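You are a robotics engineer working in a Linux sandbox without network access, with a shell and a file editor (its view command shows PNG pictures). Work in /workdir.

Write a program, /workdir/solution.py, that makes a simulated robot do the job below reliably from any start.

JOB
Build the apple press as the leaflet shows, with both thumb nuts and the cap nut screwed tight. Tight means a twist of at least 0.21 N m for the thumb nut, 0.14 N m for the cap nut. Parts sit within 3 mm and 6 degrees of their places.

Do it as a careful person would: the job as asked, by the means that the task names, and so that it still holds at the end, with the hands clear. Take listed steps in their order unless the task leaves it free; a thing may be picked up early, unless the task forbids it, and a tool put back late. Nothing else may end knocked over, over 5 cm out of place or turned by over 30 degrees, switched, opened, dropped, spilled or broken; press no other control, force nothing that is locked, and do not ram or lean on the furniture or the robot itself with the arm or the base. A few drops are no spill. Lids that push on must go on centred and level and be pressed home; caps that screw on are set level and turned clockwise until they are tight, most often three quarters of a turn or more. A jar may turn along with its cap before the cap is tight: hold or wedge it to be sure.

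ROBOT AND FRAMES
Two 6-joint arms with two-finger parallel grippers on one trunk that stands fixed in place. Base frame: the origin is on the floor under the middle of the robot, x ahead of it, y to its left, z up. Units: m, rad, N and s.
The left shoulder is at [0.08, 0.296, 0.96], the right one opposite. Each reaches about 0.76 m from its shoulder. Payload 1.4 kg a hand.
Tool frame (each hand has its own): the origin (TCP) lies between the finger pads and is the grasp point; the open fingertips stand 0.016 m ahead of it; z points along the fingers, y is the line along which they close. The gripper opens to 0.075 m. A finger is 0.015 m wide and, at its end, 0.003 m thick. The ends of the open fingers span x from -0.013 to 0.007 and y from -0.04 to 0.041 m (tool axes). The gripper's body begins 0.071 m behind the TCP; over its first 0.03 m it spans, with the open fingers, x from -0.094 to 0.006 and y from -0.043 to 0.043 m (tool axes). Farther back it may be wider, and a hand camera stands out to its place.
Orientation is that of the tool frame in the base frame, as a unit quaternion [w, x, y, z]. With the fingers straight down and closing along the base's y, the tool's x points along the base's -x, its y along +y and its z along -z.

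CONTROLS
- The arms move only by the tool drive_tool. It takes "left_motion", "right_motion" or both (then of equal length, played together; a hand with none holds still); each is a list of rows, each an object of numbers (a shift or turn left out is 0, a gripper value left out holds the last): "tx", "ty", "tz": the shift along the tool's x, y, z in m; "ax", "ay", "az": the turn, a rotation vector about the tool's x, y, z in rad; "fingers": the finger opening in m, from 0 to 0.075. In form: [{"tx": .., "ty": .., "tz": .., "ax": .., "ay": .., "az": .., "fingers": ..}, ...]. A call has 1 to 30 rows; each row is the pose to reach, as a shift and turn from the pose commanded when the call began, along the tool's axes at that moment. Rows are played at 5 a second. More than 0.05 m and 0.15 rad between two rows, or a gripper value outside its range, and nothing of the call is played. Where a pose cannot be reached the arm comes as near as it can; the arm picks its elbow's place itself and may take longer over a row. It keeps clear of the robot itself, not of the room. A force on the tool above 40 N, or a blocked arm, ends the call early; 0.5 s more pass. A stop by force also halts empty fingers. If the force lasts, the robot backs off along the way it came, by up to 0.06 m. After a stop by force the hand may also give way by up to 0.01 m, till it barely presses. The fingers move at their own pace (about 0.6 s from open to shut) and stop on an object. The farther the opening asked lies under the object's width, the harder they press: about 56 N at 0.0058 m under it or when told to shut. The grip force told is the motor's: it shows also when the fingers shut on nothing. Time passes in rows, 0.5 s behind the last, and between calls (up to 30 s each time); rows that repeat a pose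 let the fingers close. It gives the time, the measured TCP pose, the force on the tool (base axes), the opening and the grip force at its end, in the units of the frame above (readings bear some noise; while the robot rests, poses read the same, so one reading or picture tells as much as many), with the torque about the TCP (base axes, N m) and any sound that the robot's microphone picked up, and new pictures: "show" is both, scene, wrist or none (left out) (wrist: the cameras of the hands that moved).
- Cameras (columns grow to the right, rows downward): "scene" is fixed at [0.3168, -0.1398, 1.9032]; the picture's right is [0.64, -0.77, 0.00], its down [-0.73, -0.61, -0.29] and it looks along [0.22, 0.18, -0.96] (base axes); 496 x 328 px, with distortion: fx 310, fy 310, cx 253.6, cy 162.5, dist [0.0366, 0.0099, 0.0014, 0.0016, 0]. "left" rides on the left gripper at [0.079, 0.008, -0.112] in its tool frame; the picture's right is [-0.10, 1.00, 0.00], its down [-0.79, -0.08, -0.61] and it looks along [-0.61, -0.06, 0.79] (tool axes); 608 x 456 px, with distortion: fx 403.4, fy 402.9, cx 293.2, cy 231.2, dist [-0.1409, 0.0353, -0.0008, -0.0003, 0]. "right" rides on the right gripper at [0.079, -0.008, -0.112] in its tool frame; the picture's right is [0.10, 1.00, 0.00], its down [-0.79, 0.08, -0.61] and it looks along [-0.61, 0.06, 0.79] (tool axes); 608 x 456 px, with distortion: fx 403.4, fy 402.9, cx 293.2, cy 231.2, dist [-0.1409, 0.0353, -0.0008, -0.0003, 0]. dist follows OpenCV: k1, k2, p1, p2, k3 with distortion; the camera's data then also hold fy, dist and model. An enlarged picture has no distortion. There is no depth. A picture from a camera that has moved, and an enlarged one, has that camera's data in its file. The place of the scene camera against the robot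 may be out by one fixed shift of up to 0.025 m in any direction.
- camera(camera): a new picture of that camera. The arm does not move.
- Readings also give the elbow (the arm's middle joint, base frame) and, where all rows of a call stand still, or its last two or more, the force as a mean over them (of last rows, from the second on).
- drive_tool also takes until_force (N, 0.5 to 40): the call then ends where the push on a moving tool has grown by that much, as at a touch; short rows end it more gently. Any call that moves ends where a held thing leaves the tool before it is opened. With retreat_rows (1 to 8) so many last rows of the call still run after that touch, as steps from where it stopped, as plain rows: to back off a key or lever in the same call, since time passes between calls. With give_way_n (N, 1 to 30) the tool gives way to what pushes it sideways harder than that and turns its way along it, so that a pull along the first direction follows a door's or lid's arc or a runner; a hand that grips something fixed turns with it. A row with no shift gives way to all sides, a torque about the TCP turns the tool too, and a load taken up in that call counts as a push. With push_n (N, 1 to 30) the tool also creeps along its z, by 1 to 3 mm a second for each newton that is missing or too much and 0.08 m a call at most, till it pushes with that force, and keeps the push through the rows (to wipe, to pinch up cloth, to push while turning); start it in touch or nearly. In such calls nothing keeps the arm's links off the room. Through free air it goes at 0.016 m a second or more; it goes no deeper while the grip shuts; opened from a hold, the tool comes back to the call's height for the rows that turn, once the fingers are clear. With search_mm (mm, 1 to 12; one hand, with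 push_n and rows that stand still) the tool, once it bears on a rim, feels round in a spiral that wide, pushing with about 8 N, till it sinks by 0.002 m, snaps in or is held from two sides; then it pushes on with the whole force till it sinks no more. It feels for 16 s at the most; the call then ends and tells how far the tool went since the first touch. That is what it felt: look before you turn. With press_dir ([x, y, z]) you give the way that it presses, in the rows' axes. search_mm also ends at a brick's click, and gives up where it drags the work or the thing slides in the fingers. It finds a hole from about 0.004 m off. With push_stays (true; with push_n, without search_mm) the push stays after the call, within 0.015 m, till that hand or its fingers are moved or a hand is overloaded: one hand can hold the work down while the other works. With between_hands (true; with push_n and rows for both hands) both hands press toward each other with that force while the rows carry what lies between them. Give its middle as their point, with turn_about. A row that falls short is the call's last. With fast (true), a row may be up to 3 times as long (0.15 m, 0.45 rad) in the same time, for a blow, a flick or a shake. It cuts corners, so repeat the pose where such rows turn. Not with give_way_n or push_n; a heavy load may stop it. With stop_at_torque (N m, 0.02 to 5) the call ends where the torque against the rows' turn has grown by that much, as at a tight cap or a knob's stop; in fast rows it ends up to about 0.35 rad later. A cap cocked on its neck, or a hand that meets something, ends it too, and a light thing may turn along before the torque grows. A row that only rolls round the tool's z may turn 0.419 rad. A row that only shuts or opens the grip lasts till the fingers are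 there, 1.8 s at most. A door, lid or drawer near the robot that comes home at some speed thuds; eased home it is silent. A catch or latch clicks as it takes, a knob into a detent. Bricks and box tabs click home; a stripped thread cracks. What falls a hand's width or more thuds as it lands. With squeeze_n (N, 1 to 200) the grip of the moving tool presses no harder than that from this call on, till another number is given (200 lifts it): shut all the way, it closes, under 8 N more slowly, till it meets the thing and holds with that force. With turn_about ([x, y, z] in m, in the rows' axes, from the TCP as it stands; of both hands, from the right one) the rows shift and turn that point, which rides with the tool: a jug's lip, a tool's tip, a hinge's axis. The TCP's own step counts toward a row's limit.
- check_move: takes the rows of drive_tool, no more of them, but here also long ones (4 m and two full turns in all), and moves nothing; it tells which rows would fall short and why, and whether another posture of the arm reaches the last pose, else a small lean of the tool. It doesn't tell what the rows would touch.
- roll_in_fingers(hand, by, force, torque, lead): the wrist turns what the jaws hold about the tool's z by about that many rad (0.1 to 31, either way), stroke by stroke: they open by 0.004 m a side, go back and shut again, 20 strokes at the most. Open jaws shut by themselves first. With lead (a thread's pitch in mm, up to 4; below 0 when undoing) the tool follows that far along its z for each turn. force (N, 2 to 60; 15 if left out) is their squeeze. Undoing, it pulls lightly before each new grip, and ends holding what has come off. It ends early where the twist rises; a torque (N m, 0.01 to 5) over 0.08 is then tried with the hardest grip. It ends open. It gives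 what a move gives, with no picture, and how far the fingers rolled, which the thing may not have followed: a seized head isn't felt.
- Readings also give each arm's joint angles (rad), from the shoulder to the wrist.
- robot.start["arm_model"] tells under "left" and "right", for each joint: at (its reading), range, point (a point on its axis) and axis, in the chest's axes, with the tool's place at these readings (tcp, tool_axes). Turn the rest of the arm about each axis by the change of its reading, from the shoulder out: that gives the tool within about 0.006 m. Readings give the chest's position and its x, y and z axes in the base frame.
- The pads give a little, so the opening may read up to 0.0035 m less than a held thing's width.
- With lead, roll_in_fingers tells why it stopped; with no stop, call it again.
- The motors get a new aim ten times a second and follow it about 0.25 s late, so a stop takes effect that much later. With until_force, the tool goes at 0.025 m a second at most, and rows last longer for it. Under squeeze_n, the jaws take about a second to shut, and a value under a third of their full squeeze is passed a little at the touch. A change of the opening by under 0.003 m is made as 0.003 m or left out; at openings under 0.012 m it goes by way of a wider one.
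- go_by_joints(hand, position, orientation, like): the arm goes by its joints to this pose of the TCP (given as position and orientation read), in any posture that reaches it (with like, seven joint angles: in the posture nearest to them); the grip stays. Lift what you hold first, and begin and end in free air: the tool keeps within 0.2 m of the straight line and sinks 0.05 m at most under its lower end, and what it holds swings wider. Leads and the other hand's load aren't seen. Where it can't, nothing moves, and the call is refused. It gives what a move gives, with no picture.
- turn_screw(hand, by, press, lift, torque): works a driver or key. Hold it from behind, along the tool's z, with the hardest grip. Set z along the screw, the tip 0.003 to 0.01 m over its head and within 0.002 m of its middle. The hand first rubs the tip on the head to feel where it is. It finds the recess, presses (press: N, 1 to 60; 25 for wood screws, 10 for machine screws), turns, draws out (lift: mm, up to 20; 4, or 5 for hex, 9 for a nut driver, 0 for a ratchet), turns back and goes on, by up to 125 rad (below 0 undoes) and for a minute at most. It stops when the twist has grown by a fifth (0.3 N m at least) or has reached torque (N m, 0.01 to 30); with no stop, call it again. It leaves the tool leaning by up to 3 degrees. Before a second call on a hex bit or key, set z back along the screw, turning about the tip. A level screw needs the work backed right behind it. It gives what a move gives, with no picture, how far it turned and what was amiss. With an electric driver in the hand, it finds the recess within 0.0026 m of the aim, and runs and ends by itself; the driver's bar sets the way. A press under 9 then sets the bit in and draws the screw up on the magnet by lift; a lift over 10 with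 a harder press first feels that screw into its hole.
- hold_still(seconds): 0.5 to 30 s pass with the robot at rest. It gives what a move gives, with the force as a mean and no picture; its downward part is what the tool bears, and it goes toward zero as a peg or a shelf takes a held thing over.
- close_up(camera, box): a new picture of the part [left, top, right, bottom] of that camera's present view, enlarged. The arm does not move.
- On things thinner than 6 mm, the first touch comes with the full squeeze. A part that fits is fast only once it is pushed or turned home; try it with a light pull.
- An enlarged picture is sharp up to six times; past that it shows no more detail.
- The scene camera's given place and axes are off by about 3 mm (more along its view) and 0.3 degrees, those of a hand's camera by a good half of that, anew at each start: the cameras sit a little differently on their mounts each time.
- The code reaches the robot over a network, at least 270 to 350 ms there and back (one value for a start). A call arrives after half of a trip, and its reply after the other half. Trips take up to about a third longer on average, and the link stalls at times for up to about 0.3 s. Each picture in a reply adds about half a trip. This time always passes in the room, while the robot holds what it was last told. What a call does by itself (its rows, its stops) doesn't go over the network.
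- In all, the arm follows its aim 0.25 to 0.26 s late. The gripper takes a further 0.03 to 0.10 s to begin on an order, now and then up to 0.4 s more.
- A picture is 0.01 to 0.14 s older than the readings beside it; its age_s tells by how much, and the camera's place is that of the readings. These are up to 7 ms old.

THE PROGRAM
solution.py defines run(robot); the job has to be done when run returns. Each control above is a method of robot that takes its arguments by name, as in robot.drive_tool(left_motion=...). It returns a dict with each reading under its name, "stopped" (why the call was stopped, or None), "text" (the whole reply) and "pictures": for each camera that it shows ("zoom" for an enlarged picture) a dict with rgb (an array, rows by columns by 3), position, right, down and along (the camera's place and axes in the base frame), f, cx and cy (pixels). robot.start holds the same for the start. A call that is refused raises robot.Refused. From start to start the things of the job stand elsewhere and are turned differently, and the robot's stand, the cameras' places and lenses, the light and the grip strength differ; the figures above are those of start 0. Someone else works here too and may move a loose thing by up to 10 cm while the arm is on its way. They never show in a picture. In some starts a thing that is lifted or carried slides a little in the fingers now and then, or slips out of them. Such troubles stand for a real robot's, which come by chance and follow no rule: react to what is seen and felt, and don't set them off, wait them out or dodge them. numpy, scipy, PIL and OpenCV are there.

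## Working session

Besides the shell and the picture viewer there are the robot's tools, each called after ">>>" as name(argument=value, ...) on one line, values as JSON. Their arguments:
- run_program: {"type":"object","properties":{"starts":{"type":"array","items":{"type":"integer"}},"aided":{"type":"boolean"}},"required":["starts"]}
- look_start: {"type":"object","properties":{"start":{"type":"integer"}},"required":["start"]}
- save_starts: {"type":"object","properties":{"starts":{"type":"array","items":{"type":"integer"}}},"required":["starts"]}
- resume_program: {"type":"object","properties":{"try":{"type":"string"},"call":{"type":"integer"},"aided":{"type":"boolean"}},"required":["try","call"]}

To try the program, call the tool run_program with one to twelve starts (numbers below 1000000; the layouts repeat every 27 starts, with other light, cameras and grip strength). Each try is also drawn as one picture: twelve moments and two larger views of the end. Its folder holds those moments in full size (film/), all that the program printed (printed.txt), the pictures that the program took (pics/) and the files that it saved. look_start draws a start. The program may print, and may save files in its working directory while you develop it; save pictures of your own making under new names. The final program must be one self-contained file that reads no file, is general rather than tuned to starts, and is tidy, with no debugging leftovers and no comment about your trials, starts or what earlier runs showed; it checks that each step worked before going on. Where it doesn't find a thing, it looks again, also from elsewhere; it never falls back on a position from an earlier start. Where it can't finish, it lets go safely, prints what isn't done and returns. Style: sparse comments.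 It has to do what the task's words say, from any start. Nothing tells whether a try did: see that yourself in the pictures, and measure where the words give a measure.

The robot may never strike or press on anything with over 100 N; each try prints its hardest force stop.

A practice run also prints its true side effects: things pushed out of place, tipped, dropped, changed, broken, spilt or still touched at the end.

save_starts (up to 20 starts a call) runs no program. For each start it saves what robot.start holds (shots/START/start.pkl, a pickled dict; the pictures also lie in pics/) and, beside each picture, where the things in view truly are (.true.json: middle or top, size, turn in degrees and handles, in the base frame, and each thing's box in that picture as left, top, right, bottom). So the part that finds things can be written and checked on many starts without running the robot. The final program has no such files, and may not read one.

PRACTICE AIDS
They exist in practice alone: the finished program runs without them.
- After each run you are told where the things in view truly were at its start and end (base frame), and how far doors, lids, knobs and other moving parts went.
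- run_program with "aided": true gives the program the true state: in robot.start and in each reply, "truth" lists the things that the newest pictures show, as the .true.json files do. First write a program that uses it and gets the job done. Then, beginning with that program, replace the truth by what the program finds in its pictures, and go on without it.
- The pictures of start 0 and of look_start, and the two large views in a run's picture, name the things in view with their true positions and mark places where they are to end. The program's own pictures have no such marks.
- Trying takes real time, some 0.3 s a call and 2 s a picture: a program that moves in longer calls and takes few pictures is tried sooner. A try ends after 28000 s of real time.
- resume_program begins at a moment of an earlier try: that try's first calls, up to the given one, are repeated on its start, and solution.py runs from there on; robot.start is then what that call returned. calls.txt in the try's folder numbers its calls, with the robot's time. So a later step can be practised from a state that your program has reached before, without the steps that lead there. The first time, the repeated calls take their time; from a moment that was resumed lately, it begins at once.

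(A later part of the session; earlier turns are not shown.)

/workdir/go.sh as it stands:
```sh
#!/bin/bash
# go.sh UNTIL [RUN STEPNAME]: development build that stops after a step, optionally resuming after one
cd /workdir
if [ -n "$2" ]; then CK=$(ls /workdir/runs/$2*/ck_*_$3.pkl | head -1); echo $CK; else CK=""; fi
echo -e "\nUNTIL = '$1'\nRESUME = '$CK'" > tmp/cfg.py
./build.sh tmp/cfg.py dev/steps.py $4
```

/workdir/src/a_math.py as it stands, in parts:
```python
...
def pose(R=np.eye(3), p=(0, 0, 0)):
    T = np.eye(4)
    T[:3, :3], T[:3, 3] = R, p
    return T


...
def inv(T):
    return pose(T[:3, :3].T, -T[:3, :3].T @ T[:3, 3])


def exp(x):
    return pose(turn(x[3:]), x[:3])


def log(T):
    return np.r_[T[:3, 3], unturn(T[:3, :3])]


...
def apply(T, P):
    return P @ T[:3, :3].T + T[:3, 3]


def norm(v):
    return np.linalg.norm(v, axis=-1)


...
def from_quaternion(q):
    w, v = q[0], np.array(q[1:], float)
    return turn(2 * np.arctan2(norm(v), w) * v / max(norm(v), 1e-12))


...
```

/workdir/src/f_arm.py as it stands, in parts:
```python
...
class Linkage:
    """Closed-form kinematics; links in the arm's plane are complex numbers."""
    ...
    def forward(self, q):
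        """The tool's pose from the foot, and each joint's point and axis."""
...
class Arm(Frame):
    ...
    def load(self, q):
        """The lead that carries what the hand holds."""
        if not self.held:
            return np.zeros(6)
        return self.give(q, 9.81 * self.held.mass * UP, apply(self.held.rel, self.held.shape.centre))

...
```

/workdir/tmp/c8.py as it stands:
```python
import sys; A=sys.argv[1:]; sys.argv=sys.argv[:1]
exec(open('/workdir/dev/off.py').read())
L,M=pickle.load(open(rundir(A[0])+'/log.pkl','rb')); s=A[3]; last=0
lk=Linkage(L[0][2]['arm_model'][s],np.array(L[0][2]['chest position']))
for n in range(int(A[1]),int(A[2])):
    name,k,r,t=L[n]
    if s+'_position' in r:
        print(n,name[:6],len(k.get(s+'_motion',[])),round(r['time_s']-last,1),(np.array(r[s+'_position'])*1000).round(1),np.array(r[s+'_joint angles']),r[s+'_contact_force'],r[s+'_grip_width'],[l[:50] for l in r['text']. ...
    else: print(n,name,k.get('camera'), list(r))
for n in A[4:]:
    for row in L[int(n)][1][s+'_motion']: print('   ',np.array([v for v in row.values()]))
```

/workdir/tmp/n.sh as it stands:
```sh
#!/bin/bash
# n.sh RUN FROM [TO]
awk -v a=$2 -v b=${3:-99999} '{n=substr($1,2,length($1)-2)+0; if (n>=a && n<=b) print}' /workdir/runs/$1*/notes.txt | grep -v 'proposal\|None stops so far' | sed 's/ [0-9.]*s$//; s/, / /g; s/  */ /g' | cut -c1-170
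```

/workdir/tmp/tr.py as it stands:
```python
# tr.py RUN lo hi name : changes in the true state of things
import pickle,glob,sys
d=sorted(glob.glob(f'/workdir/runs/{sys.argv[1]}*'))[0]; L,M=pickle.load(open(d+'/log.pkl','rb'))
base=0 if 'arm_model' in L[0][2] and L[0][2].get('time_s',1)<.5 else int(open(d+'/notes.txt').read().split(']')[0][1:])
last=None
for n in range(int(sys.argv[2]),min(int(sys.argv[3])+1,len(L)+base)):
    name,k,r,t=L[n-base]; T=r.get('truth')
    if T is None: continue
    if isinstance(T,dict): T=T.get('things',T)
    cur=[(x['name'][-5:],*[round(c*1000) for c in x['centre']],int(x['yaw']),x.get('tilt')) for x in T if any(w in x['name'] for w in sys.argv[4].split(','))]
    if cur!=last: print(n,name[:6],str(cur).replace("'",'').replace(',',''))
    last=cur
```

```bash
cd /workdir; cat tmp/c5.py; python tmp/c5.py 038 plate; grep -h "placed" runs/038_start5[02]*/notes.txt | grep plate
```

```text
import pickle,glob,sys,numpy as np,re
what={'hoop':'basket hoop','plate':'pressing plate'}[sys.argv[2]]
for d in sorted(glob.glob(f'/workdir/runs/{sys.argv[1]}*')):
    L,M=pickle.load(open(d+'/log.pkl','rb')); N=open(d+'/notes.txt').read().split('\n')
    base=0 if L[0][2].get('time_s',1)<.5 else int(N[0].split(']')[0][1:])
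    for i,l in enumerate(N):
      if 'placed '+sys.argv[2] in l:
        sw=[x for x in N[:i] if 'swung' in x or 'lowered' in x][-1]; pl=[x for x in N[:i] if ' plan ' in x][-1]
        n0=int(sw.split(']')[0][1:])-base; out=[]; last={}
        for n in range(n0-20,min(n0+4,len(L))):
            T=L[n][2].get('truth') or []
            if isinstance(T,dict): T=T['things']
            for x in T: last[x['name']]=np.array(x['centre'])*1000
            if n>=n0-1:
                r=L[n][2]; s='right' if 'right' in pl else 'left'
                out.append(str((last[what]-last['socket ring']).round().astype(int))+(str(((np.array(r[s+'_position'])-p)*1000).round().astype(int)) if n>n0 and n<n0+3 else ''))
                p=np.array(r.get(s+'_position',p if n>=n0 else 0))
        print(d[-2:],n0+base,re.sub(r'\[ ','[',re.sub(' +',' ',' > '.join(out))),pl.split('cost')[1][4:].replace('width',''))
39 347 [3 1 59] > [1 -1 46] > [1 0 46][0 0 0] > [1 0 45][0 0 0] > [1 0 45]  pitch 32  27.0 [0.    0.    0.064]
40 327 [3 1 60] > [0 0 46] > [0 0 46][0 0 0] > [0 0 45][2 1 1] > [0 0 45]  pitch 32  27.0 [0.    0.    0.064]
41 321 [3 1 59] > [0 -1 46] > [0 -1 46][0 0 0] > [0 -1 45][0 1 0] > [0 -1 45]  pitch 40  27.0 [0.    0.    0.064]
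42 350 [2 2 59] > [0 0 46] > [0 0 46][0 0 0] > [0 0 45][0 0 0] > [0 0 45]  pitch 32  27.0 [0.    0.    0.064]
44 326 [1 1 59] > [-1 -1 46] > [-1 -1 46][0 0 0] > [-1 -1 45][0 0 0] > [-1 -1 45]  pitch 32  27.0 [0.    0.    0.064]
45 338 [2 1 58] > [-1 0 46] > [-1 0 46][0 0 0] > [-1 -1 45][0 0 0] > [-1 -1 45]  pitch 32  27.0 [0.    0.    0.064]
46 398 [2 2 58] > [1 1 46] > [1 1 46][0 0 0] > [1 1 45][0 0 0] > [1 1 45]  pitch 40  27.0 [0.    0.    0.064]
48 354 [2 1 60] > [-1 0 46] > [-1 0 46][0 0 0] > [-1 0 45][1 0 0] > [-1 0 45]  pitch 32  27.0 [0.    0.    0.064]
49 362 [3 1 58] > [1 -1 46] > [1 -1 46][1 -1 0] > [1 -1 45][0 1 1] > [1 -1 45]  pitch 40  27.0 [0.    0.    0.064]
50 344 [-1 -1 60] > [-3 -2 46] > [-3 -2 46][0 0 0] > [-3 -2 45][0 0 0] > [-3 -2 45]  pitch 32  27.0 [0.    0.    0.064]
50 367 [0 0 57] > [-2 -1 46] > [-2 -1 46][0 -1 0] > [-2 -1 45][0 0 0] > [-2 -1 45]  pitch 32  27.0 [0.    0.    0.064]
50 406 [0 -1 137] > [-1 -2 45] > [-1 -1 45][1 -1 2] > [-1 -1 45][0 0 0] > [-1 -1 45]  pitch 40  27.0 [0.    0.    0.064]
50 438 [0 0 56] > [-2 -1 46] > [-2 -1 46][0 0 0] > [-2 -1 45][0 0 0] > [-2 -1 45]  pitch 32  27.0 [0.    0.    0.064]
51 343 [2 1 59] > [0 0 46] > [0 0 46][0 0 0] > [0 0 45][1 1 1] > [0 0 45]  pitch 32  27.0 [0.    0.    0.064]
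52 381 [2 0 59] > [-1 -1 46] > [-1 -2 46][0 0 0] > [-1 -2 45][2 1 1] > [-1 -2 45]  pitch 32  27.0 [0.    0.    0.064]
52 406 [2 0 60] > [-1 -2 46] > [-1 -2 46][0 0 0] > [-1 -2 45][0 0 0] > [-1 -2 45]  pitch 32  27.0 [0.    0.    0.064]
[349] 777s   placed plate [-3.2, -0.7, -0.0, -0.0, -0.2, -0.0]
[372] 819s   placed plate [-1.7, 1.0, -0.4, -0.0, -0.1, 0.0]
[416] 908s   placed plate [-1.8, 0.1, -0.5, 0.1, -0.2, 0.0]
[443] 963s   placed plate [-1.1, 1.4, -0.1, -0.1, -0.3, 0.0]
[386] 839s   placed plate [-2.0, -0.6, -0.2, -0.0, -0.0, -0.0]
[411] 883s   placed plate [-1.2, -0.3, 0.1, -0.0, -0.0, 0.0]
```

```bash
cd /workdir; tmp/n.sh 038_start49 366 380 | cut -c1-250; echo; tmp/n.sh 038_start49 492 503; echo; tmp/n.sh 038_start52 222 232; python tmp/tr.py 038_start46 430 460 nut
```

```text
[367] 814s see left f1200 stand: n=129 q=0.74 s=2.3 ok [-0.1 -0.2 0.6 0.0 0.0 0.1]
[367] 814s see left f1200 hoop: n=269 q=0.80 s=0.9 ok [0.1 -0.3 -0.0 -0.2 0.0 -0.1]
[367] 814s see right f818 hoop: n=417 q=0.76 s=2.4 ok [-0.2 1.3 0.1 -0.1 -0.2 0.2]
[367] 814s see left f1200 plate: n=34 q=0.84 s=1.3 ok [0.7 -1.4 -0.5 -0.2 0.2 -0.0]
[367] 814s see right f818 plate: n=120 q=0.79 s=1.9 ok [1.6 0.6 -0.8 -0.2 -0.4 -0.1]
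[367] 814s error [0.5 -0.7 -0.0 -0.1 -0.1 -0.0] sd [0.285 0.336 0.197 0.138 0.158 1. ]
[367] 814s placed plate [0.5 -0.7 -0.0 -0.1 -0.1 -0.0]
[367] 814s STEP beam
[367] 814s plan left beam cost 1.6 pitch 63 width 15.8 [0. 0. 0.034]
[369] 820s see left f403 beam: n=368 q=0.75 s=3.2 ok [1.6 -0.3 3.8 0.2 0.1 -0.2]
[371] 824s see left f403 beam: n=392 q=0.74 s=1.6 ok [-1.0 0.0 0.4 0.1 0.0 0.3]
[372] 827s reach miss [-0.7 -0.9 0.7] [0.1 -0.1 0.0]
[373] 828s closed 15.0 of 15.8 54.7
[374] 832s drive_tool: stopped in row 13 (left hand): the arm was blocked; the commanded pose is now the measured one stopped in row 13 (left hand): the arm was blocked; 
[375] 834s SETBACK the left arm met something follow
[379] 844s lowered to 0.0 2 [0.2 0.3 2.8 0.3 0.0 -0.1] [1.4 0.0 1.4]

[496] 1162s see right f1087 thumb nut: n=242 q=0.78 s=1.2 ok [0.6 -0.6 -0.8 0.4 -0.2 -0.1]
[496] 1162s see left f1542 stand: n=21 q=0.86 s=0.8 ok [0.2 -0.2 -0.0 -0.0 -0.0 0.0]
[496] 1162s see left f1542 beam: n=21 q=0.85 s=2.4 ok [0.4 -1.0 -0.4 0.3 0.4 0.3]
[496] 1162s see right f1087 stand: n=35 q=0.71 s=2.5 ok [-0.9 -0.7 0.7 0.0 0.0 0.4]
[496] 1162s see right f1087 beam: n=342 q=0.62 s=4.3 ok [-0.5 -0.7 -0.0 0.3 0.6 -0.0]
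[496] 1162s STEP nut2
[496] 1162s screw left thumb nut pitch 48 43.56296294672554 -86.43703705327447
[499] 1177s SETBACK no free way reach
[500] 1205s screw left thumb nut pitch 48 43.56296294672554 -86.43703705327447

[223] 491s see left f657 rack: n=138 q=0.83 s=1.2 ok [-0.5 -0.3 0.1 -0.0 -0.0 0.2]
[223] 491s see left f657 stave: n=218 q=0.79 s=0.9 ok [-0.0 -0.3 -0.0 0.1 -0.0 0.1]
[224] 495s reach miss [0.3 0.5 2.2] [0.0 -0.2 -0.2]
[225] 496s closed 12.9 of 14.0 54.5
[227] 503s drive_tool: None left hand out of reach approached as far as the arm can: row 7 (row 7: the arm would meet the robot's body; short by 0.022 m and 0.035 rad)
[228] 505s SETBACK the left arm fell short approach
[230] 509s stand by 0.28 [np.float64(1.72) np.float64(1.66) np.float64(1.51) np.float64(1.45)]
430 drive_ [(b nut 548 -210 748 -68 0) (b nut 574 -335 748 -75 0)]
451 drive_ [(b nut 548 -210 748 -68 0) (b nut 563 -425 748 -63 0)]
```

```bash
cd /workdir/tmp/w1; python ../c8.py 038_start49 371 377 left 374 | cut -c1-220; python - <<'E'
import sys; sys.argv=sys.argv[:1]
exec(open('/workdir/dev/off.py').read())
import glob
for d in sorted(glob.glob('/workdir/runs/03[78]*')):
    L,M=pickle.load(open(d+'/log.pkl','rb')); st=L[0][2]
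    lk=Linkage(st['arm_model']['left'],np.array(st['chest position']))
    out=[]
    for m in M:
        if m['held']=='beam' and m['side']=='left':
            out.append(int(1000*norm((lk.forward(m['cmd'])[0]-lk.forward(m['q'])[0])[:3,3])))
    print(d[-11:],out, [ (n,len(l[1].get('left_motion',[])),l[2]['stopped'][:60]) for n,l in enumerate(L) if 'blocked' in str(l[2].get('stopped'))])
E
```

```text
371 camera left ['stopped', 'text', 'taken', 'truth', 'pictures']
372 drive_ 7 826.8 [756.7 315.3 834.6] [-0.052  1.171  0.     0.977 -0.122  1.407 -0.126] [-1.0, -0.4, 3.9] 0.0339 []
373 drive_ 1 1.2 [756.6 315.5 834.5] [-0.052  1.171  0.     0.979 -0.124  1.408 -0.126] [-2.9, 0.1, 4.1] 0.015 []
374 drive_ 13 4.1 [747.5 313.  871.2] [-0.051  1.091  0.     0.942  0.049  1.407 -0.126] [0.7, -0.2, -1.5] 0.015 ['stopped in row 13 (left hand): the arm was blocked']
375 hold_s 0 1.6 [739.8 312.7 855.7] [-0.051  1.101  0.     0.949  0.082  1.407 -0.126] [0.5, 0.2, -2.2] 0.015 []
376 go_by_ 0 1.1 [734.7 312.6 848.8] [-0.051  1.101  0.     0.955  0.103  1.407 -0.126] [2.1, 0.4, -1.5] 0.015 []
    [-0.038  0.003 -0.008 -0.006 -0.068  0.011]
    [-0.076  0.005 -0.019 -0.012 -0.135  0.023]
    [-0.114  0.007 -0.031 -0.018 -0.203  0.035]
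    [-0.13   0.008 -0.037 -0.021 -0.223  0.038]
    [-0.14   0.009 -0.044 -0.021 -0.224  0.039]
    [-0.151  0.009 -0.051 -0.02  -0.224  0.039]
    [-0.157  0.009 -0.056 -0.02  -0.224  0.039]
    [-0.159  0.009 -0.057 -0.02  -0.224  0.039]
    [-0.159  0.009 -0.057 -0.02  -0.224  0.039]
    [-0.159  0.009 -0.057 -0.02  -0.224  0.039]
    [-0.159  0.009 -0.057 -0.02  -0.224  0.039]
    [-0.159  0.009 -0.057 -0.02  -0.224  0.039]
    [-0.132  0.002 -0.04  -0.012 -0.199  0.041]
037_start22 [90, 44, 9, 41, 6, 89, 49, 49, 18] [(330, 9, 'stopped in row 9 (left hand): the arm was blocked; the comma'), (350, 9, 'stopped in row 9 (left hand): the arm was blocked; the comma'), (353, 9, 'stopped in row 9 (left hand): the arm was blocked; the comma')]
037_start23 [91, 62, 10, 50, 23] [(349, 10, 'stopped in row 10 (left hand): the arm was blocked; the comm'), (370, 10, 'stopped in row 10 (left hand): the arm was blocked; the comm'), (373, 9, 'stopped in row 9 (left hand): the arm was blocked; the comma'), (388, 9, 'stopped in row 9 (left hand): the arm was blocked; the comma'), (391, 9, 'stopped in row 9 (left hand): the arm was blocked; the comma')]
037_start24 [60, 20, 47, 14] []
037_start26 [91, 69, 58, 53, 47] []
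037_start29 [71, 32, 48, 13] []
037_start31 [67, 45, 47, 54, 15] []
037_start32 [66, 49, 50, 18] []
037_start33 [57, 51, 52, 17] []
037_start35 [76, 50, 52, 19] []
037_start36 [64, 48, 49, 15] []
037_start37 [55, 25, 43, 13] []
037_start38 [85, 42, 48, 19] []
038_start39 [63, 61, 61, 17] []
038_start40 [45, 48, 51, 12] []
038_start41 [46, 25, 51, 8] [(40, 1, 'stopped in row 1 (left hand): the arm was blocked; the comma')]
038_start42 [49, 50, 51, 10] []
038_start44 [53, 45, 55, 15] []
038_start45 [63, 46, 59, 18] []
038_start46 [72, 56, 55, 47, 39] []
038_start48 [40, 42, 48, 11] []
038_start49 [64, 44, 17, 71, 54, 58, 39] [(374, 13, 'stopped in row 13 (left hand): the arm was blocked; the comm')]
038_start50 [70, 53, 55, 38] [(40, 30, 'stopped in row 26 (left hand): the arm was blocked; the comm')]
038_start51 [40, 46, 48, 6] []
038_start52 [46, 52, 52, 14] []
```

```bash
cd /workdir/tmp/w1; python ../c8.py 038_start52 224 230 left 226 227 | cut -c1-260;  python ../c8.py 038_start49 490 502 left | cut -c1-200;python ../c8.py 038_start49 490 502 right | cut -c1-200; cat ../r4.py
```

```text
224 drive_ 8 494.9 [390.5 217.9 839.3] [ 0.319  0.038  0.     2.599 -0.283  1.778  0.202] [0.7, 1.7, 4.0] 0.026 []
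225 drive_ 1 1.2 [390.4 218.  839.3] [ 0.321  0.038  0.     2.601 -0.283  1.784  0.206] [1.6, 2.1, 3.9] 0.0129 []
226 drive_ 8 2.5 [391.7 218.9 872. ] [ 0.316 -0.072  0.     2.529 -0.099  1.782  0.204] [1.1, 0.8, -5.2] 0.0129 []
227 drive_ 19 4.6 [283.9 242.1 944.7] [ 0.394 -0.749  0.     2.599  0.513  1.834  0.262] [3.3, 1.4, -0.4] 0.0129 ['left hand out of reach, approached as far as the a']
228 hold_s 0 1.6 [282.1 242.9 943.2] [ 0.394 -0.749  0.     2.599  0.522  1.836  0.264] [2.6, 1.9, -0.4] 0.0129 []
229 go_by_ 0 1.1 [282.6 242.8 943.7] [ 0.393 -0.749  0.     2.597  0.52   1.833  0.262] [-4.1, 0.7, -3.9] 0.0129 []
    [-0.022 -0.002 -0.006  0.005 -0.04  -0.013]
    [-0.026 -0.002 -0.01   0.005 -0.041 -0.013]
    [-0.032 -0.002 -0.016  0.006 -0.041 -0.013]
    [-0.039 -0.001 -0.022  0.006 -0.041 -0.013]
    [-0.042 -0.001 -0.026  0.006 -0.041 -0.013]
    [-0.043 -0.    -0.027  0.006 -0.041 -0.013]
    [-0.043 -0.    -0.027  0.006 -0.041 -0.013]
    [-0.043 -0.    -0.027  0.006 -0.041 -0.013]
    [ 0.014  0.002 -0.007 -0.008  0.035  0.008]
    [ 0.014  0.004 -0.024 -0.009  0.036  0.008]
    [ 0.016  0.007 -0.052 -0.009  0.038  0.009]
    [ 0.021  0.012 -0.078 -0.01   0.04   0.01 ]
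    [ 0.029  0.018 -0.103 -0.011  0.041  0.01 ]
    [ 0.041  0.025 -0.127 -0.011  0.042  0.011]
    [ 0.023  0.019 -0.146 -0.     0.008  0.001]
    [-0.002 -0.002 -0.13   0.007 -0.004 -0.002]
    [-0.019 -0.023 -0.114  0.009 -0.003 -0.001]
    [-0.033 -0.046 -0.095  0.011 -0.003  0.001]
    [-0.043 -0.072 -0.073  0.012 -0.003  0.003]
    [-0.052 -0.097 -0.05   0.014 -0.004  0.005]
    [-0.068 -0.118 -0.024  0.015 -0.002  0.011]
    [-0.085 -0.131  0.008  0.021  0.009  0.013]
    [-0.098 -0.147  0.041  0.02   0.01   0.014]
    [-0.103 -0.155  0.062  0.02   0.011  0.015]
    [-0.104 -0.158  0.069  0.019  0.011  0.015]
    [-0.104 -0.158  0.069  0.019  0.011  0.015]
    [-0.104 -0.158  0.069  0.019  0.011  0.015]
490 drive_ 0 1154.0 [ 269.9  361.1 1000.8] [-0.284 -0.215  0.     1.918  1.241  1.552 -0.063] [0.4, -0.1, 0.0] 0.024 []
491 drive_ 0 2.6 [ 269.9  361.1 1000.8] [-0.284 -0.215  0.     1.918  1.241  1.552 -0.063] [-0.3, 0.1, -0.4] 0.024 ['stopped in row 5 (right hand): the torque grew by ']
492 drive_ 0 2.1 [ 269.9  361.1 1000.8] [-0.284 -0.215  0.     1.918  1.241  1.552 -0.063] [-0.6, -0.2, 0.6] 0.024 []
493 go_by_ 0 1.0 [ 269.9  361.1 1000.8] [-0.284 -0.215  0.     1.918  1.241  1.552 -0.063] [0.8, 0.2, 0.7] 0.024 []
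494 drive_ 0 2.0 [ 269.9  361.1 1000.8] [-0.284 -0.215  0.     1.918  1.241  1.552 -0.063] [0.4, 0.8, 0.4] 0.024 []
495 close_up left ['stopped', 'text', '3.82 times; it has an f, cx and cy of its own', 'truth', 'pictures']
496 close_up right ['stopped', 'text', '2.69 times; it has an f, cx and cy of its own', 'truth', 'pictures']
497 drive_ 0 7.3 [ 269.9  361.1 1000.8] [-0.284 -0.215  0.     1.918  1.241  1.552 -0.063] [0.0, 0.1, 0.0] 0.024 []
498 go_by_ 0 1.0 [ 269.9  361.1 1000.8] [-0.284 -0.215  0.     1.918  1.241  1.552 -0.063] [0.9, 0.2, -0.6] 0.024 []
499 drive_ 0 7.3 [ 269.9  361.  1000.8] [-0.284 -0.215  0.     1.918  1.241  1.552 -0.063] [0.0, -0.5, -0.7] 0.024 []
500 drive_ 0 28.0 [ 269.9  361.  1000.7] [-0.284 -0.215  0.     1.918  1.241  1.552 -0.063] [0.0, 0.2, 0.9] 0.024 []
501 drive_ 0 10.0 [ 269.9  361.  1000.7] [-0.284 -0.215  0.     1.918  1.241  1.552 -0.063] [0.5, 0.0, 0.1] 0.024 []
490 drive_ 1 1154.0 [529.  -76.7 958.4] [ 0.244  0.778  0.     0.972  1.068  0.686 -1.199] [-14.5, -0.3, 0.6] 0.0291 []
491 drive_ 22 2.6 [528.9 -72.  960.8] [ 0.284  0.517  0.     1.45   0.483  0.85  -0.747] [-10.0, -0.7, 0.2] 0.0285 ['stopped in row 5 (right hand): the torque grew by ']
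492 drive_ 1 2.1 [528.9 -71.7 961. ] [ 0.284  0.52   0.     1.442  0.496  0.85  -0.752] [0.2, 0.3, 0.1] 0.0573 []
493 go_by_ 0 1.0 [528.9 -71.7 961. ] [ 0.284  0.52   0.     1.442  0.496  0.85  -0.752] [0.5, 0.5, -0.2] 0.0573 []
494 drive_ 6 2.0 [527.2 -73.7 987.6] [ 0.283  0.506  0.     1.356  0.602  0.848 -0.754] [-1.9, 1.0, -3.7] 0.0573 []
495 close_up left ['stopped', 'text', '3.82 times; it has an f, cx and cy of its own', 'truth', 'pictures']
496 close_up right ['stopped', 'text', '2.69 times; it has an f, cx and cy of its own', 'truth', 'pictures']
497 drive_ 19 7.3 [ 273.3 -364.1 1001.2] [-0.257 -0.199  0.     1.904  1.239  1.618 -0.005] [4.9, -0.5, 3.4] 0.0573 []
498 go_by_ 0 1.0 [ 273.2 -364.2 1001.1] [-0.257 -0.199  0.     1.904  1.239  1.618 -0.005] [5.2, 0.2, 3.1] 0.0573 []
499 drive_ 8 7.3 [ 218.6 -464.6 1032.8] [-0.733 -0.155  0.     1.744  1.381  1.546 -0.478] [-1.9, 4.1, -4.9] 0.0573 []
500 drive_ 8 28.0 [ 271.9 -362.8 1002. ] [-0.246 -0.202  0.     1.904  1.244  1.628  0.012] [3.9, -2.5, 3.8] 0.0573 []
501 drive_ 8 10.0 [ 219.7 -463.2 1032.7] [-0.73  -0.157  0.     1.745  1.379  1.543 -0.469] [-2.2, 5.1, -5.4] 0.0573 []
import sys; run_, step_ = sys.argv[1:3]; sys.argv = sys.argv[:1]
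exec(open('/workdir/tmp/dry3.py').read())
job = dry(f'/workdir/runs/{run_}*/ck_*_{step_}.pkl')
oroute = Arm.route
def route(self, goal, opening=None, margin=0.018, detours=0):
    t = time.process_time(); p = oroute(self, goal, opening, margin, detours)
    print('route', self.side, self.T[:3, 3], '->', self.place(goal)[:3, 3], margin, p is not None, 'apart', round(self.apart(self.angles, opening), 3), round(self.apart(goal, opening), 3), 'clear', round(self.clearance(self.angles, opening), 4), round(self.clearance(goal, opening), 4), 'other', self.other.T[:3, 3], f'{time.process_time() - t:.1f}s')
    if p is None and '-v' in os.environ.get('V', ''):
        for q in np.linspace(self.angles, goal, 15): print('    ', self.place(q)[:3, 3], round(self.apart(q, opening), 3), round(self.clearance(q, opening), 3))
    return p
Arm.route = route
for b in job.world.bodies: print(b.name, b.T[:3, 3]) if b.kind is not STAVE else 0
for name, step in job.steps()[job.progress:][:1]:
    try: step()
    except Setback as e: print('SETBACK', e)
```

```bash
cd /workdir; ./go.sh clear; cd tmp/w1; V=-v python ../r4.py 038_start49 nut1 2>&1 | cut -c1-230 | head -70; python - <<'E'
import sys; sys.argv=sys.argv[:1]
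exec(open('/workdir/dev/off.py').read())
import glob
D=[]
for d in sorted(glob.glob('/workdir/runs/038*')):
    L,M=pickle.load(open(d+'/log.pkl','rb')); st=L[0][2]
    lk={s:Linkage(st['arm_model'][s],np.array(st['chest position'])) for s in ('left','right')}
    for m in M:
        c=min(norm(apply(lk[m['side']].forward(q)[0],np.array([.079,0,-.112]))) for q in m['path'])
        D.append((round(c,3),d[-2:],m['n'],m['side'],round(np.max(m['path'][:,2]),2), str(L[m['n']][2].get('text',''))[:0]))
    if d.endswith('52'):
        r=L[227][2]; T=pose(from_quaternion(r['left_orientation']),r['left_position']); print('fail',apply(T,np.array([.079,0,-.112]))-lk['left'].foot, lk['left'].foot, lk['left'].range)
    for n,l in enumerate(L):
        if "robot's body" in l[2].get('text',''): print(d[-2:],n,[x for x in l[2]['text'].split('\n') if 'body' in x][0][:200])
print(sorted(D)[:25])
E
```

```text
stand [0.519 0.024 0.74 ]
rack [0.472 0.304 0.74 ]
beam [0.518 0.024 0.925]
ring [0.519 0.025 0.78 ]
hoop [0.518 0.024 0.874]
thumb nut [ 0.526 -0.074  0.942]
thumb nut [ 0.531 -0.169  0.74 ]
cap nut [ 0.546 -0.324  0.74 ]
wheel [ 0.445 -0.291  0.74 ]
plate [0.52  0.023 0.801]
rest [0.763 0.311 0.74 ]
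[0] 0s screw left thumb nut pitch 48 43.56296294672554 -86.43703705327447
route right [ 0.523 -0.08   0.985] -> [ 0.27 -0.36  1.  ] 0.018 True apart 0.408 0.502 clear 0.0179 0.03 other [0.266 0.36  0.998] 0.4s
[1] 0s   drive_tool: None 
[2] 0s   go_by_joints: None 
route left [0.266 0.36  0.998] -> [ 0.527 -0.165  0.794] 0.018 False apart 0.502 0.228 clear 0.03 0.0087 other [ 0.27 -0.36  1.  ] 2.8s
     [0.266 0.36  0.998] 0.502 0.03
     [0.308 0.352 0.996] 0.51 0.03
     [0.349 0.338 0.992] 0.515 0.03
     [0.39  0.317 0.986] 0.518 0.03
     [0.428 0.291 0.978] 0.517 0.03
     [0.463 0.26  0.968] 0.514 0.03
     [0.494 0.223 0.955] 0.508 0.03
     [0.52  0.181 0.94 ] 0.49 0.013
     [0.541 0.136 0.924] 0.454 -0.007
     [0.556 0.088 0.906] 0.418 -0.008
     [0.564 0.038 0.886] 0.38 -0.009
     [ 0.565 -0.014  0.864] 0.341 -0.025
     [ 0.56  -0.065  0.842] 0.301 -0.03
     [ 0.547 -0.116  0.818] 0.263 -0.026
     [ 0.527 -0.165  0.794] 0.228 0.009
route left [0.266 0.36  0.998] -> [ 0.527 -0.165  0.794] 0.018 False apart 0.502 0.228 clear 0.03 0.0087 other [ 0.27 -0.36  1.  ] 2.2s
     [0.266 0.36  0.998] 0.502 0.03
     [0.308 0.352 0.996] 0.51 0.03
     [0.349 0.338 0.992] 0.515 0.03
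     [0.39  0.317 0.986] 0.518 0.03
     [0.428 0.291 0.978] 0.517 0.03
     [0.463 0.26  0.968] 0.514 0.03
     [0.494 0.223 0.955] 0.508 0.03
     [0.52  0.181 0.94 ] 0.49 0.013
     [0.541 0.136 0.924] 0.454 -0.007
     [0.556 0.088 0.906] 0.418 -0.008
     [0.564 0.038 0.886] 0.38 -0.009
     [ 0.565 -0.014  0.864] 0.341 -0.025
     [ 0.56  -0.065  0.842] 0.301 -0.03
     [ 0.547 -0.116  0.818] 0.263 -0.026
     [ 0.527 -0.165  0.794] 0.228 0.009
route right [ 0.27 -0.36  1.  ] -> [ 0.22 -0.46  1.03] 0.018 True apart 0.502 0.496 clear 0.03 0.03 other [0.266 0.36  0.998] 0.2s
[3] 0s   drive_tool: None 
route left [0.266 0.36  0.998] -> [ 0.527 -0.165  0.794] 0.018 False apart 0.496 0.342 clear 0.03 0.0087 other [ 0.22 -0.46  1.03] 2.1s
     [0.266 0.36  0.998] 0.496 0.03
     [0.308 0.352 0.996] 0.504 0.03
     [0.349 0.338 0.992] 0.509 0.03
     [0.39  0.317 0.986] 0.511 0.03
     [0.428 0.291 0.978] 0.51 0.03
     [0.463 0.26  0.968] 0.506 0.03
     [0.494 0.223 0.955] 0.5 0.03
     [0.52  0.181 0.94 ] 0.491 0.013
     [0.541 0.136 0.924] 0.48 -0.007
     [0.556 0.088 0.906] 0.467 -0.008
     [0.564 0.038 0.886] 0.448 -0.009
     [ 0.565 -0.014  0.864] 0.427 -0.025
     [ 0.56  -0.065  0.842] 0.402 -0.03
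     [ 0.547 -0.116  0.818] 0.375 -0.026
     [ 0.527 -0.165  0.794] 0.342 0.009
route left [0.266 0.36  0.998] -> [ 0.527 -0.165  0.794] 0.014 False apart 0.496 0.342 clear 0.03 0.0087 other [ 0.22 -0.46  1.03] 4.3s
     [0.266 0.36  0.998] 0.496 0.03
     [0.308 0.352 0.996] 0.504 0.03
     [0.349 0.338 0.992] 0.509 0.03
     [0.39  0.317 0.986] 0.511 0.03
40 41 left hand out of reach, approached as far as the arm can: row 27 (row 27: the arm would meet the robot's body; short by 0.006 m and 0.0 rad)
40 42 left hand out of reach, approached as far as the arm can: row 1 (row 1: the arm would meet the robot's body; short by 0.006 m and 0.017 rad)
40 180 right hand out of reach, approached as far as the arm can: row 9 (row 9: the arm would meet the robot's body; short by 0.018 m and 0.087 rad)
41 39 left hand out of reach, approached as far as the arm can: row 26 (row 26: the arm would meet the robot's body; short by 0.006 m and 0.017 rad)
41 40 left hand out of reach, approached as far as the arm can: row 1 (row 1: the arm would meet the robot's body; short by 0.005 m and 0.017 rad)
41 174 right hand out of reach, approached as far as the arm can: row 9 (row 9: the arm would meet the robot's body; short by 0.007 m and 0.035 rad)
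44 124 right hand out of reach, approached as far as the arm can: row 10 (row 10: the arm would meet the robot's body; short by 0.008 m and 0.035 rad)
44 169 right hand out of reach, approached as far as the arm can: row 9 (row 9: the arm would meet the robot's body; short by 0.015 m and 0.087 rad)
45 131 right hand out of reach, approached as far as the arm can: row 9 (row 9: the arm would meet the robot's body; short by 0.018 m and 0.087 rad)
45 178 right hand out of reach, approached as far as the arm can: row 9 (row 9: the arm would meet the robot's body; short by 0.02 m and 0.105 rad)
46 179 right hand out of reach, approached as far as the arm can: row 9 (row 9: the arm would meet the robot's body; short by 0.025 m and 0.122 rad)
48 198 right hand out of reach, approached as far as the arm can: row 9 (row 9: the arm would meet the robot's body; short by 0.014 m and 0.07 rad)
50 40 left hand out of reach, approached as far as the arm can: row 25 (row 25: the arm would meet the robot's body; short by 0.003 m and 0.0 rad)
50 192 right hand out of reach, approached as far as the arm can: row 9 (row 9: the arm would meet the robot's body; short by 0.006 m and 0.035 rad)
51 44 left hand out of reach, approached as far as the arm can: row 28 (row 28: the arm would meet the robot's body; short by 0.007 m and 0.0 rad)
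51 45 left hand out of reach, approached as far as the arm can: row 1 (row 1: the arm would meet the robot's body; short by 0.007 m and 0.017 rad)
51 191 right hand out of reach, approached as far as the arm can: row 9 (row 9: the arm would meet the robot's body; short by 0.013 m and 0.07 rad)
fail [ 0.088 -0.054  0.045] [0.06  0.3   0.919] [[-2.583  3.019]
 [-1.536  2.059]
 [ 0.34   3.054]
 [-1.536  1.536]
 [ 0.035  3.107]
 [-2.059  2.059]]
52 205 right hand out of reach, approached as far as the arm can: row 9 (row 9: the arm would meet the robot's body; short by 0.01 m and 0.052 rad)
52 227 left hand out of reach, approached as far as the arm can: row 7 (row 7: the arm would meet the robot's body; short by 0.022 m and 0.035 rad)
[(np.float64(0.081), '45', 178, 'right', np.float64(2.65), ''), (np.float64(0.083), '44', 169, 'right', np.float64(2.64), ''), (np.float64(0.086), '40', 180, 'right', np.float64(2.65), ''), (np.float64(0.087), '51', 191, 'right', np.float64(2.65), ''), (np.float64(0.09), '48', 198, 'right', np.float64(2.65), ''), (np.float64(0.091), '46', 179, 'right', np.float64(2.64), ''), (np.float64(0.095), '50', 192, 'right', np.float64(2.64), ''), (np.float64(0.096), '52', 205, 'right', np.float64(2.65), ''), (np.float64(0.097), '45', 131, 'right', np.float64(2.63), ''), (np.float64(0.1), '41', 174, 'right', np.float64(2.6), ''), (np.float64(0.101), '44', 124, 'right', np.float64(2.61), ''), (np.float64(0.104), '51', 145, 'right', np.float64(2.63), ''), (np.float64(0.107), '42', 236, 'right', np.float64(2.62), ''), (np.float64(0.107), '42', 277, 'right', np.float64(2.61), ''), (np.float64(0.107), '52', 304, 'right', np.float64(2.63), ''), (np.float64(0.108), '44', 145, 'right', np.float64(2.55), ''), (np.float64(0.108), '51', 169, 'right', np.float64(2.62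), ''), (np.float64(0.108), '52', 279, 'right', np.float64(2.63), ''), (np.float64(0.109), '52', 228, 'left', np.float64(2.61), ''), (np.float64(0.112), '42', 210, 'left', np.float64(2.64), ''), (np.float64(0.112), '45', 225, 'right', np.float64(2.45), ''), (np.float64(0.112), '50', 139, 'right', np.float64(2.62), ''), (np.float64(0.112), '50', 166, 'right', np.float64(2.6), ''), (np.float64(0.113), '48', 221, 'right', np.float64(2.46), ''), (np.float64(0.114), '40', 201, 'right', np.float64(2.44), '')]
```

```bash
cd /workdir/tmp/w1; for r in 41 50 40 51; do python ../c8.py 038_start$r 38 46 left | grep -v "camera\|close_up" | cut -c1-200; ../n.sh 038_start$r 38 45 | grep -v "see " | cut -c1-250; done; python ../c8.py 038_start45 176 180 right | cut -c1-200
```

```text
38 drive_ 1 89.2 [519.9 -44.2 790. ] [0.698 1.114 0.    0.916 0.677 1.93  0.696] [-0.4, 1.3, 3.8] 0.027 []
39 drive_ 30 6.1 [400.   -8.4 785.1] [0.803 0.667 0.    1.789 0.234 1.911 0.649] [26.3, -6.5, -4.7] 0.027 ['left hand out of reach, approached as far as the a']
40 drive_ 1 1.6 [400.4  -9.1 788.3] [0.805 0.658 0.    1.791 0.232 1.918 0.665] [5.7, -3.3, -3.0] 0.0268 ['left hand out of reach, approached as far as the a']
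41 drive_ 1 1.2 [402.1  -8.5 788.3] [0.803 0.658 0.    1.791 0.232 1.923 0.665] [1.5, 0.3, -0.1] 0.0409 []
42 go_by_ 0 1.1 [402.1  -8.3 788.3] [0.803 0.658 0.    1.791 0.232 1.923 0.665] [1.8, -1.0, 0.1] 0.0409 []
43 drive_ 7 2.2 [402.2  -5.2 822.2] [0.798 0.586 0.    1.751 0.353 1.923 0.665] [0.3, -0.3, -4.5] 0.0409 []
45 go_by_ 0 5.6 [402.6  -6.1 823.5] [0.799 0.586 0.    1.749 0.354 1.923 0.665] [-0.7, -0.1, -3.2] 0.0409 []
[38] 89s closed 27.0 of 27.0 59.9
[39] 95s drive_tool: None left hand out of reach approached as far as the arm can: row 26 (row 26: the arm would meet the robot's body; short by 0.006 m and 0.017 rad)
[39] 95s hauled [-17.6 -1.8 18.9 -0.6 -0.0 0.2] [26.3 -6.5 -4.7]
[40] 97s drive_tool: stopped in row 1 (left hand): the arm was blocked; the commanded pose is now the measured one left hand out of reach approached as far as the arm can
[44] 101s stand at [523.1 -13.6 739.9 0.0 -0.0 -93.7] wanted [492.6 -8.5 740.0 0.0 0.0 -94.7]
[44] 101s STEP ring
[44] 101s plan right ring cost 2.3 pitch 40 width 20.8 [0. 0.057 0.019]
38 drive_ 4 90.8 [496.8 -53.5 792.3] [0.726 1.018 0.    1.1   0.562 1.881 0.651] [9.0, -8.4, -0.9] 0.041 []
39 drive_ 1 1.3 [496.9 -52.6 792.3] [0.726 1.014 0.    1.105 0.559 1.885 0.646] [9.2, -7.9, 0.1] 0.0269 []
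40 drive_ 30 6.6 [399.7  -9.2 789.3] [0.787 0.627 0.    1.855 0.14  1.838 0.531] [1.3, -0.6, -0.1] 0.0269 ['left hand out of reach, approached as far as the a']
41 drive_ 1 1.1 [401.5  -9.4 790.2] [0.785 0.628 0.    1.855 0.134 1.841 0.531] [-0.5, 1.1, -0.1] 0.0269 []
42 drive_ 1 1.2 [400.5  -8.6 789.7] [0.787 0.627 0.    1.855 0.14  1.841 0.531] [0.2, 0.7, 0.2] 0.041 []
43 go_by_ 0 1.1 [401.   -8.  789.6] [0.785 0.627 0.    1.854 0.14  1.843 0.531] [-0.4, 0.1, 0.1] 0.041 []
44 drive_ 7 2.3 [400.8  -3.8 821.5] [0.778 0.553 0.    1.82  0.258 1.843 0.529] [-0.9, 0.1, -4.4] 0.041 []
[38] 91s reach miss [ 1.4 -0.3 -0.8] [0.2 -0.4 -0.3]
[39] 92s closed 26.9 of 27.0 59.2
[40] 99s drive_tool: stopped in row 26 (left hand): the arm was blocked; the commanded pose is now the measured one left hand out of reach approached as far as the arm ca
[40] 99s hauled [-16.3 -1.2 14.4 0.8 -1.5 1.1] [1.3 -0.6 -0.1]
[45] 104s stand at [516.6 -25.8 739.9 -0.0 -0.0 -101.0] wanted [491.5 -17.7 740.0 0.0 0.0 -99.9]
[45] 104s STEP ring
[45] 104s plan right ring cost 2.3 pitch 40 width 20.8 [0. 0.057 0.019]
38 drive_ 8 89.9 [563.4  13.8 791.1] [0.538 1.066 0.    1.016 0.532 1.726 0.319] [1.7, -0.3, 3.2] 0.0409 []
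39 drive_ 5 1.9 [562.3  14.1 788.3] [0.538 1.063 0.    1.035 0.515 1.724 0.319] [7.7, -4.9, -2.5] 0.0409 []
40 drive_ 1 1.3 [562.4  14.4 788.3] [0.538 1.063 0.    1.037 0.513 1.726 0.318] [10.8, -5.4, 0.2] 0.0269 []
41 drive_ 30 6.5 [380.4  -3.2 784.5] [0.82  0.648 0.    1.803 0.305 1.901 0.682] [22.1, -0.8, 1.0] 0.0269 ['left hand out of reach, approached as far as the a']
42 drive_ 1 1.1 [380.2  -3.  784.3] [0.82  0.648 0.    1.805 0.305 1.901 0.682] [22.5, -1.2, -0.4] 0.0269 ['left hand out of reach, approached as far as the a']
43 drive_ 1 1.3 [283.7  16.4 760.8] [0.901 0.651 0.    1.869 0.524 1.731 0.691] [1.3, 1.4, -0.6] 0.0409 []
44 go_by_ 0 1.2 [356.6   7.6 772.3] [0.831 0.654 0.    1.826 0.368 1.868 0.695] [-2.7, 4.5, 0.9] 0.0409 []
45 drive_ 7 2.3 [355.9  11.9 804. ] [0.827 0.581 0.    1.799 0.478 1.874 0.693] [-0.5, 1.0, -4.7] 0.0409 []
[38] 90s reach miss [ 1.9 -1. 4.1] [0.2 -0.8 -0.2]
[39] 92s reach miss [ 0.6 -0.3 -0.3] [0.2 -0.8 -0.2]
[40] 93s closed 26.9 of 27.0 58.1
[41] 100s drive_tool: None left hand out of reach approached as far as the arm can: row 27 (row 27: the arm would meet the robot's body; short by 0.006 m and 0.0 rad)
[41] 100s hauled [0.5 -4.3 5.4 0.4 1.5 1.9] [22.1 -0.8 1.0]
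[42] 101s drive_tool: None left hand out of reach approached as far as the arm can: row 1 (row 1: the arm would meet the robot's body; short by 0.006 m and 0.017 rad)
38 drive_ 6 91.6 [552.2 -56.5 827. ] [0.702 1.031 0.    1.019 0.428 1.97  0.489] [0.7, -1.2, 3.2] 0.0409 []
40 drive_ 7 3.2 [550.7 -61.  808.1] [0.709 1.059 0.    1.045 0.365 1.969 0.487] [-0.1, 0.1, 2.5] 0.0409 []
41 drive_ 5 1.9 [551.5 -61.8 807.6] [0.709 1.059 0.    1.049 0.358 1.97  0.489] [1.1, 0.6, 2.8] 0.0409 []
42 drive_ 5 1.8 [550.8 -61.1 804.9] [0.71  1.059 0.    1.059 0.346 1.97  0.489] [4.4, -3.2, 1.3] 0.0409 []
43 drive_ 1 1.3 [550.5 -62.2 805.1] [0.71  1.059 0.    1.061 0.342 1.967 0.483] [4.1, -3.1, 1.1] 0.0269 []
44 drive_ 30 6.6 [401.5   3.  796.9] [ 0.794  0.55   0.     2.026 -0.082  1.894  0.428] [21.5, -10.9, 0.0] 0.0269 ['left hand out of reach, approached as far as the a']
45 drive_ 1 1.1 [401.4   3.1 796.9] [ 0.794  0.548  0.     2.03  -0.087  1.894  0.426] [22.1, -13.1, 1.8] 0.0269 ['left hand out of reach, approached as far as the a']
[40] 95s reach miss [1.1 1.3 4.4] [-0.2 -0.1 -0.3]
[41] 97s reach miss [2.1 0.6 3.8] [-0.0 -0.4 -0.4]
[43] 100s closed 26.9 of 27.0 58.2
[44] 106s drive_tool: None left hand out of reach approached as far as the arm can: row 28 (row 28: the arm would meet the robot's body; short by 0.007 m and 0.0 rad)
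[44] 106s hauled [-14.4 -7.3 20.8 0.1 3.0 -0.1] [21.5 -10.9 0.0]
[45] 108s drive_tool: None left hand out of reach approached as far as the arm can: row 1 (row 1: the arm would meet the robot's body; short by 0.007 m and 0.017 rad)
176 drive_ 14 388.0 [ 267.1 -355.9 1000.8] [-0.283 -0.19   0.     1.899  1.278  1.545 -0.007] [-4.2, 2.4, -3.8] 0.0285 []
177 drive_ 0 5.5 [ 267.3 -356.1 1001.2] [-0.283 -0.19   0.     1.897  1.279  1.545 -0.007] [-2.8, 1.8, -3.5] 0.0285 []
178 drive_ 14 3.6 [ 244.2 -218.6  955.2] [ 0.419 -0.686  0.     2.436  0.803  1.588  0.052] [3.5, -1.2, 3.7] 0.0285 ['right hand out of reach, approached as far as the ']
179 close_up right ['stopped', 'text', '2.06 times; it has an f, cx and cy of its own', 'truth', 'pictures']
```

```bash
cd /workdir/tmp/w1; python ../c8.py 038_start51 45 49 left | cut -c1-200; python - <<'E'
import sys; sys.argv=sys.argv[:1]
exec(open('/workdir/dev/off.py').read())
import glob
for d in sorted(glob.glob('/workdir/runs/03[78]*')):
    L,M=pickle.load(open(d+'/log.pkl','rb')); st=L[0][2]
    lk=Linkage(st['arm_model']['left'],np.array(st['chest position']))
    for n,l in enumerate(L):
        if l[0]=='drive_tool' and 'left_motion' in l[1] and abs(L[n-1][2].get('left_grip_width',0)-0.015)<0.0008 and len(L[n-1][1].get('left_motion',[]))==1:
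            prev=[m for m in M if m['n']<n and m['side']=='left'][-1]
            C=lk.forward(prev['cmd'])[0]; r=l[2]; T=pose(from_quaternion(r['left_orientation']),np.array(r['left_position'])-lk.foot)
            rows=[C@exp(np.array([row[k] for k in ('tx','ty','tz','ax','ay','az')])) for row in l[1]['left_motion']]
            print(d[-11:],n,[int(1000*norm((R-T)[:3,3])) for R in rows[-4:]],round(norm(log(inv(T)@rows[-1])[3:]),3),str(r['stopped'])[:30], r['left_position'])
E
```

```text
45 drive_ 1 107.5 [401.4   3.1 796.9] [ 0.794  0.548  0.     2.03  -0.087  1.894  0.426] [22.1, -13.1, 1.8] 0.0269 ['left hand out of reach, approached as far as the a']
46 drive_ 1 1.2 [347.4  40.4 766.1] [0.817 0.543 0.    2.094 0.091 1.868 0.419] [5.8, -2.0, 4.7] 0.0409 []
47 go_by_ 0 1.2 [377.2  23.2 779.4] [ 0.801  0.55   0.     2.061 -0.002  1.892  0.421] [-3.8, 2.7, 1.4] 0.0409 []
48 drive_ 7 2.4 [376.2  24.6 815.9] [0.799 0.447 0.    2.039 0.119 1.888 0.417] [0.4, -1.1, -4.5] 0.0409 []
037_start22 330 [111, 113, 113, 113] 0.267 stopped in row 9 (left hand):  [0.744, 0.3132, 0.8528]
037_start22 350 [111, 113, 113, 113] 0.266 stopped in row 9 (left hand):  [0.7437, 0.3131, 0.8515]
037_start22 369 [88, 90, 90, 90] 0.195 None [0.7507, 0.3122, 0.8723]
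037_start23 349 [117, 119, 119, 119] 0.277 stopped in row 10 (left hand): [0.7318, 0.1361, 0.843]
037_start23 370 [120, 122, 122, 122] 0.292 stopped in row 10 (left hand): [0.7375, 0.1409, 0.8471]
037_start23 379 [6] 0.007 None [0.7606, 0.1282, 0.8583]
037_start23 388 [108, 110, 110, 110] 0.262 stopped in row 9 (left hand):  [0.7324, 0.1351, 0.8502]
037_start24 383 [58, 60, 60, 60] 0.136 None [0.6493, 0.252, 0.8788]
037_start26 352 [90, 92, 92, 92] 0.202 None [0.7396, 0.2422, 0.8584]
037_start29 496 [70, 72, 72, 72] 0.165 None [0.6628, 0.2353, 0.8644]
037_start31 337 [68, 71, 71, 71] 0.164 None [0.6725, 0.2976, 0.8684]
037_start32 344 [65, 67, 67, 67] 0.159 None [0.6377, 0.2942, 0.8634]
037_start33 339 [62, 57, 57, 57] 0.146 None [0.7139, 0.2604, 0.872]
037_start35 383 [74, 76, 76, 76] 0.176 None [0.6861, 0.2581, 0.8577]
037_start36 396 [62, 64, 64, 64] 0.158 None [0.6082, 0.3754, 0.8682]
037_start37 320 [52, 55, 55, 55] 0.125 None [0.6039, 0.305, 0.8729]
037_start37 344 [22] 0.069 None [0.4893, 0.0013, 0.9826]
037_start38 336 [84, 86, 86, 86] 0.192 None [0.7192, 0.3136, 0.8646]
038_start39 361 [97, 97, 97, 63] 0.172 None [0.7442, 0.2924, 0.8844]
038_start40 339 [68, 68, 68, 45] 0.134 None [0.6339, 0.3063, 0.8713]
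038_start41 332 [69, 69, 69, 46] 0.128 None [0.6628, 0.254, 0.877]
038_start42 362 [72, 72, 72, 49] 0.144 None [0.659, 0.2919, 0.8758]
038_start44 337 [86, 86, 86, 53] 0.149 None [0.7093, 0.2101, 0.8847]
038_start45 348 [93, 93, 93, 63] 0.17 None [0.7179, 0.1981, 0.88]
038_start46 412 [100, 100, 100, 72] 0.189 None [0.7463, 0.1352, 0.8738]
038_start48 364 [63, 63, 63, 40] 0.124 None [0.6041, 0.2997, 0.8771]
038_start49 374 [115, 115, 115, 85] 0.24 stopped in row 13 (left hand): [0.7475, 0.313, 0.8712]
038_start49 393 [101, 101, 101, 71] 0.196 None [0.7532, 0.317, 0.8813]
038_start50 451 [100, 100, 100, 70] 0.191 None [0.7449, 0.1289, 0.8821]
038_start51 355 [67, 67, 67, 40] 0.114 None [0.6549, 0.2547, 0.8855]
038_start51 372 [23] 0.075 None [0.4995, -0.0264, 0.9917]
038_start52 417 [70, 70, 70, 46] 0.129 None [0.629, 0.2452, 0.8721]
```

```bash
cd /workdir; grep -B1 -h "  spin" runs/038*/notes.txt | grep "drive_tool" | cut -c1-200 | sed 's/^\[[0-9]*\] [0-9]*s//' | sort | uniq -c | sort -rn | head -20; for d in runs/038*; do grep -h "  spin\|screw " $d/notes.txt | awk '/screw/{if(s)print s; s=$4" "$5" "$(NF-2)":"; next}{gsub(/[\[\]]/," "); s=s" "int(sqrt($5^2+$6^2+$7^2))}END{print s}' | grep ": " ; done | cut -c1-150
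```

```text
      1    drive_tool: stopped in row 9 (right hand): the held thing left the tool; the commanded pose is now the measured one stopped in row 9 (right hand): the held thing left the tool; the comma
      1    drive_tool: stopped in row 7 (right hand): the held thing left the tool; the commanded pose is now the measured one stopped in row 7 (right hand): the held thing left the tool; the comma
      1    drive_tool: stopped in row 6 (right hand): the held thing left the tool; the commanded pose is now the measured one stopped in row 6 (right hand): the held thing left the tool; the comma
      1    drive_tool: stopped in row 5 (right hand): the held thing left the tool; the commanded pose is now the measured one stopped in row 5 (right hand): the held thing left the tool; the comma
      1    drive_tool: None heard: thud
right thumb 48: 3 6 6 6 6 7 4 6 5 4 7 6 6 6 7 6 6
left thumb 40: 3 4 4 4 4 4 1 4 3 4 4 1 4 4 4 3
right cap 55: 5 5 5 6 6 5 7 6 5 3 6 5 6 6 5 5
right thumb 55: 12 8 10 12 14 12 9 11 8 6 11 10 8 10 9 14
left thumb 48: 4 5 5 5 4 5 3 5 2 5 5 5 5 5
right cap 63: 6 28 11 8 41 43 45 8 8 9 9 8 9 7 7 8
right thumb 48: 7 2 8 9 7 2 4 8 8 9 5 4 6 4 12 13 11 12 24 22
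left thumb 40: 2 4 1 2 3 4 3 4 4 4 4 4 4 2
right cap 55: 7 6 3 3 6 6 7 2 6 6 5 3 5 5 5 6
right thumb 48: 4 2 4 5 2 4 4 4 4 2 4 2 4 4
left thumb 48: 6 7 2 6 7 6 7 6 6 4 3 7 7 6
right cap 63: 8 9 9 7 6 7 8 8 7 7 8 7 6 8 7 7
right thumb 40: 3 4 4 3 3 4 3 4 3 3 4 4 4
left thumb 40: 4 4 5 4 4 2 2 4 3 4 1 4 3 4 2 4 3 4
right cap 55: 2 5 6 6 2 4 4 6 4 5 5 6 6 6 5
right thumb 40: 2 4 4 5 4 20 5 2 5 3 4 3 4
left thumb 55: 4 4 4 5 4 4 4 3 5 5 5 4 5
right cap 55: 5 6 3 6 5 5 5 5 6 7 7 7 6 3 7 6
right thumb 40: 19 5 5 4 5 20 20 15 6 20 20 21 5 20
left thumb 48: 7 8 5 9 9 7 13 11 7 9 6 9 7 10 11 10
right cap 55: 3 3 4 5 2 3 4 3 4 1 3 3 3 4 4 2
right thumb 55: 5 5 6 5 6 5 6 7 6 7 6 6 7 6
left thumb 40: 4 2 3 3 3 3 3 3 4 3 2 3 3 3
right cap 63: 3 4 4 4 3 4 4 4 1 4 4 4 4 3 4 4 3 4 3
right thumb 40: 2 3 3 3 2 2 3 4 3 3 3 2 4
left thumb 55: 5 4 3 6 5 3 5 6 3 5 5 5 3 4
right cap 55: 6 1 6 7 4 5 7 7 6 6 7 4 5 6 7 6 8
right thumb 40: 2 5 6 2 4 5 5 5 4 5 4 6 5 4
left thumb 48: 7 9 7 7 5 6 7 9 9 8 6 2 9
right cap 55: 4 4 5 1 4 4 4 2 4 4 4 2 4 4 4 5
right thumb 40: 5 5 6 4 5 4 4 4 4 4 5 5 4 5
left thumb 48: 2 4 2 2 4 5 4 5 4 4 4 4 4
right cap 55: 5 5 6 5 5 1 5 5 5 5 7 7 5 1 6 5
```

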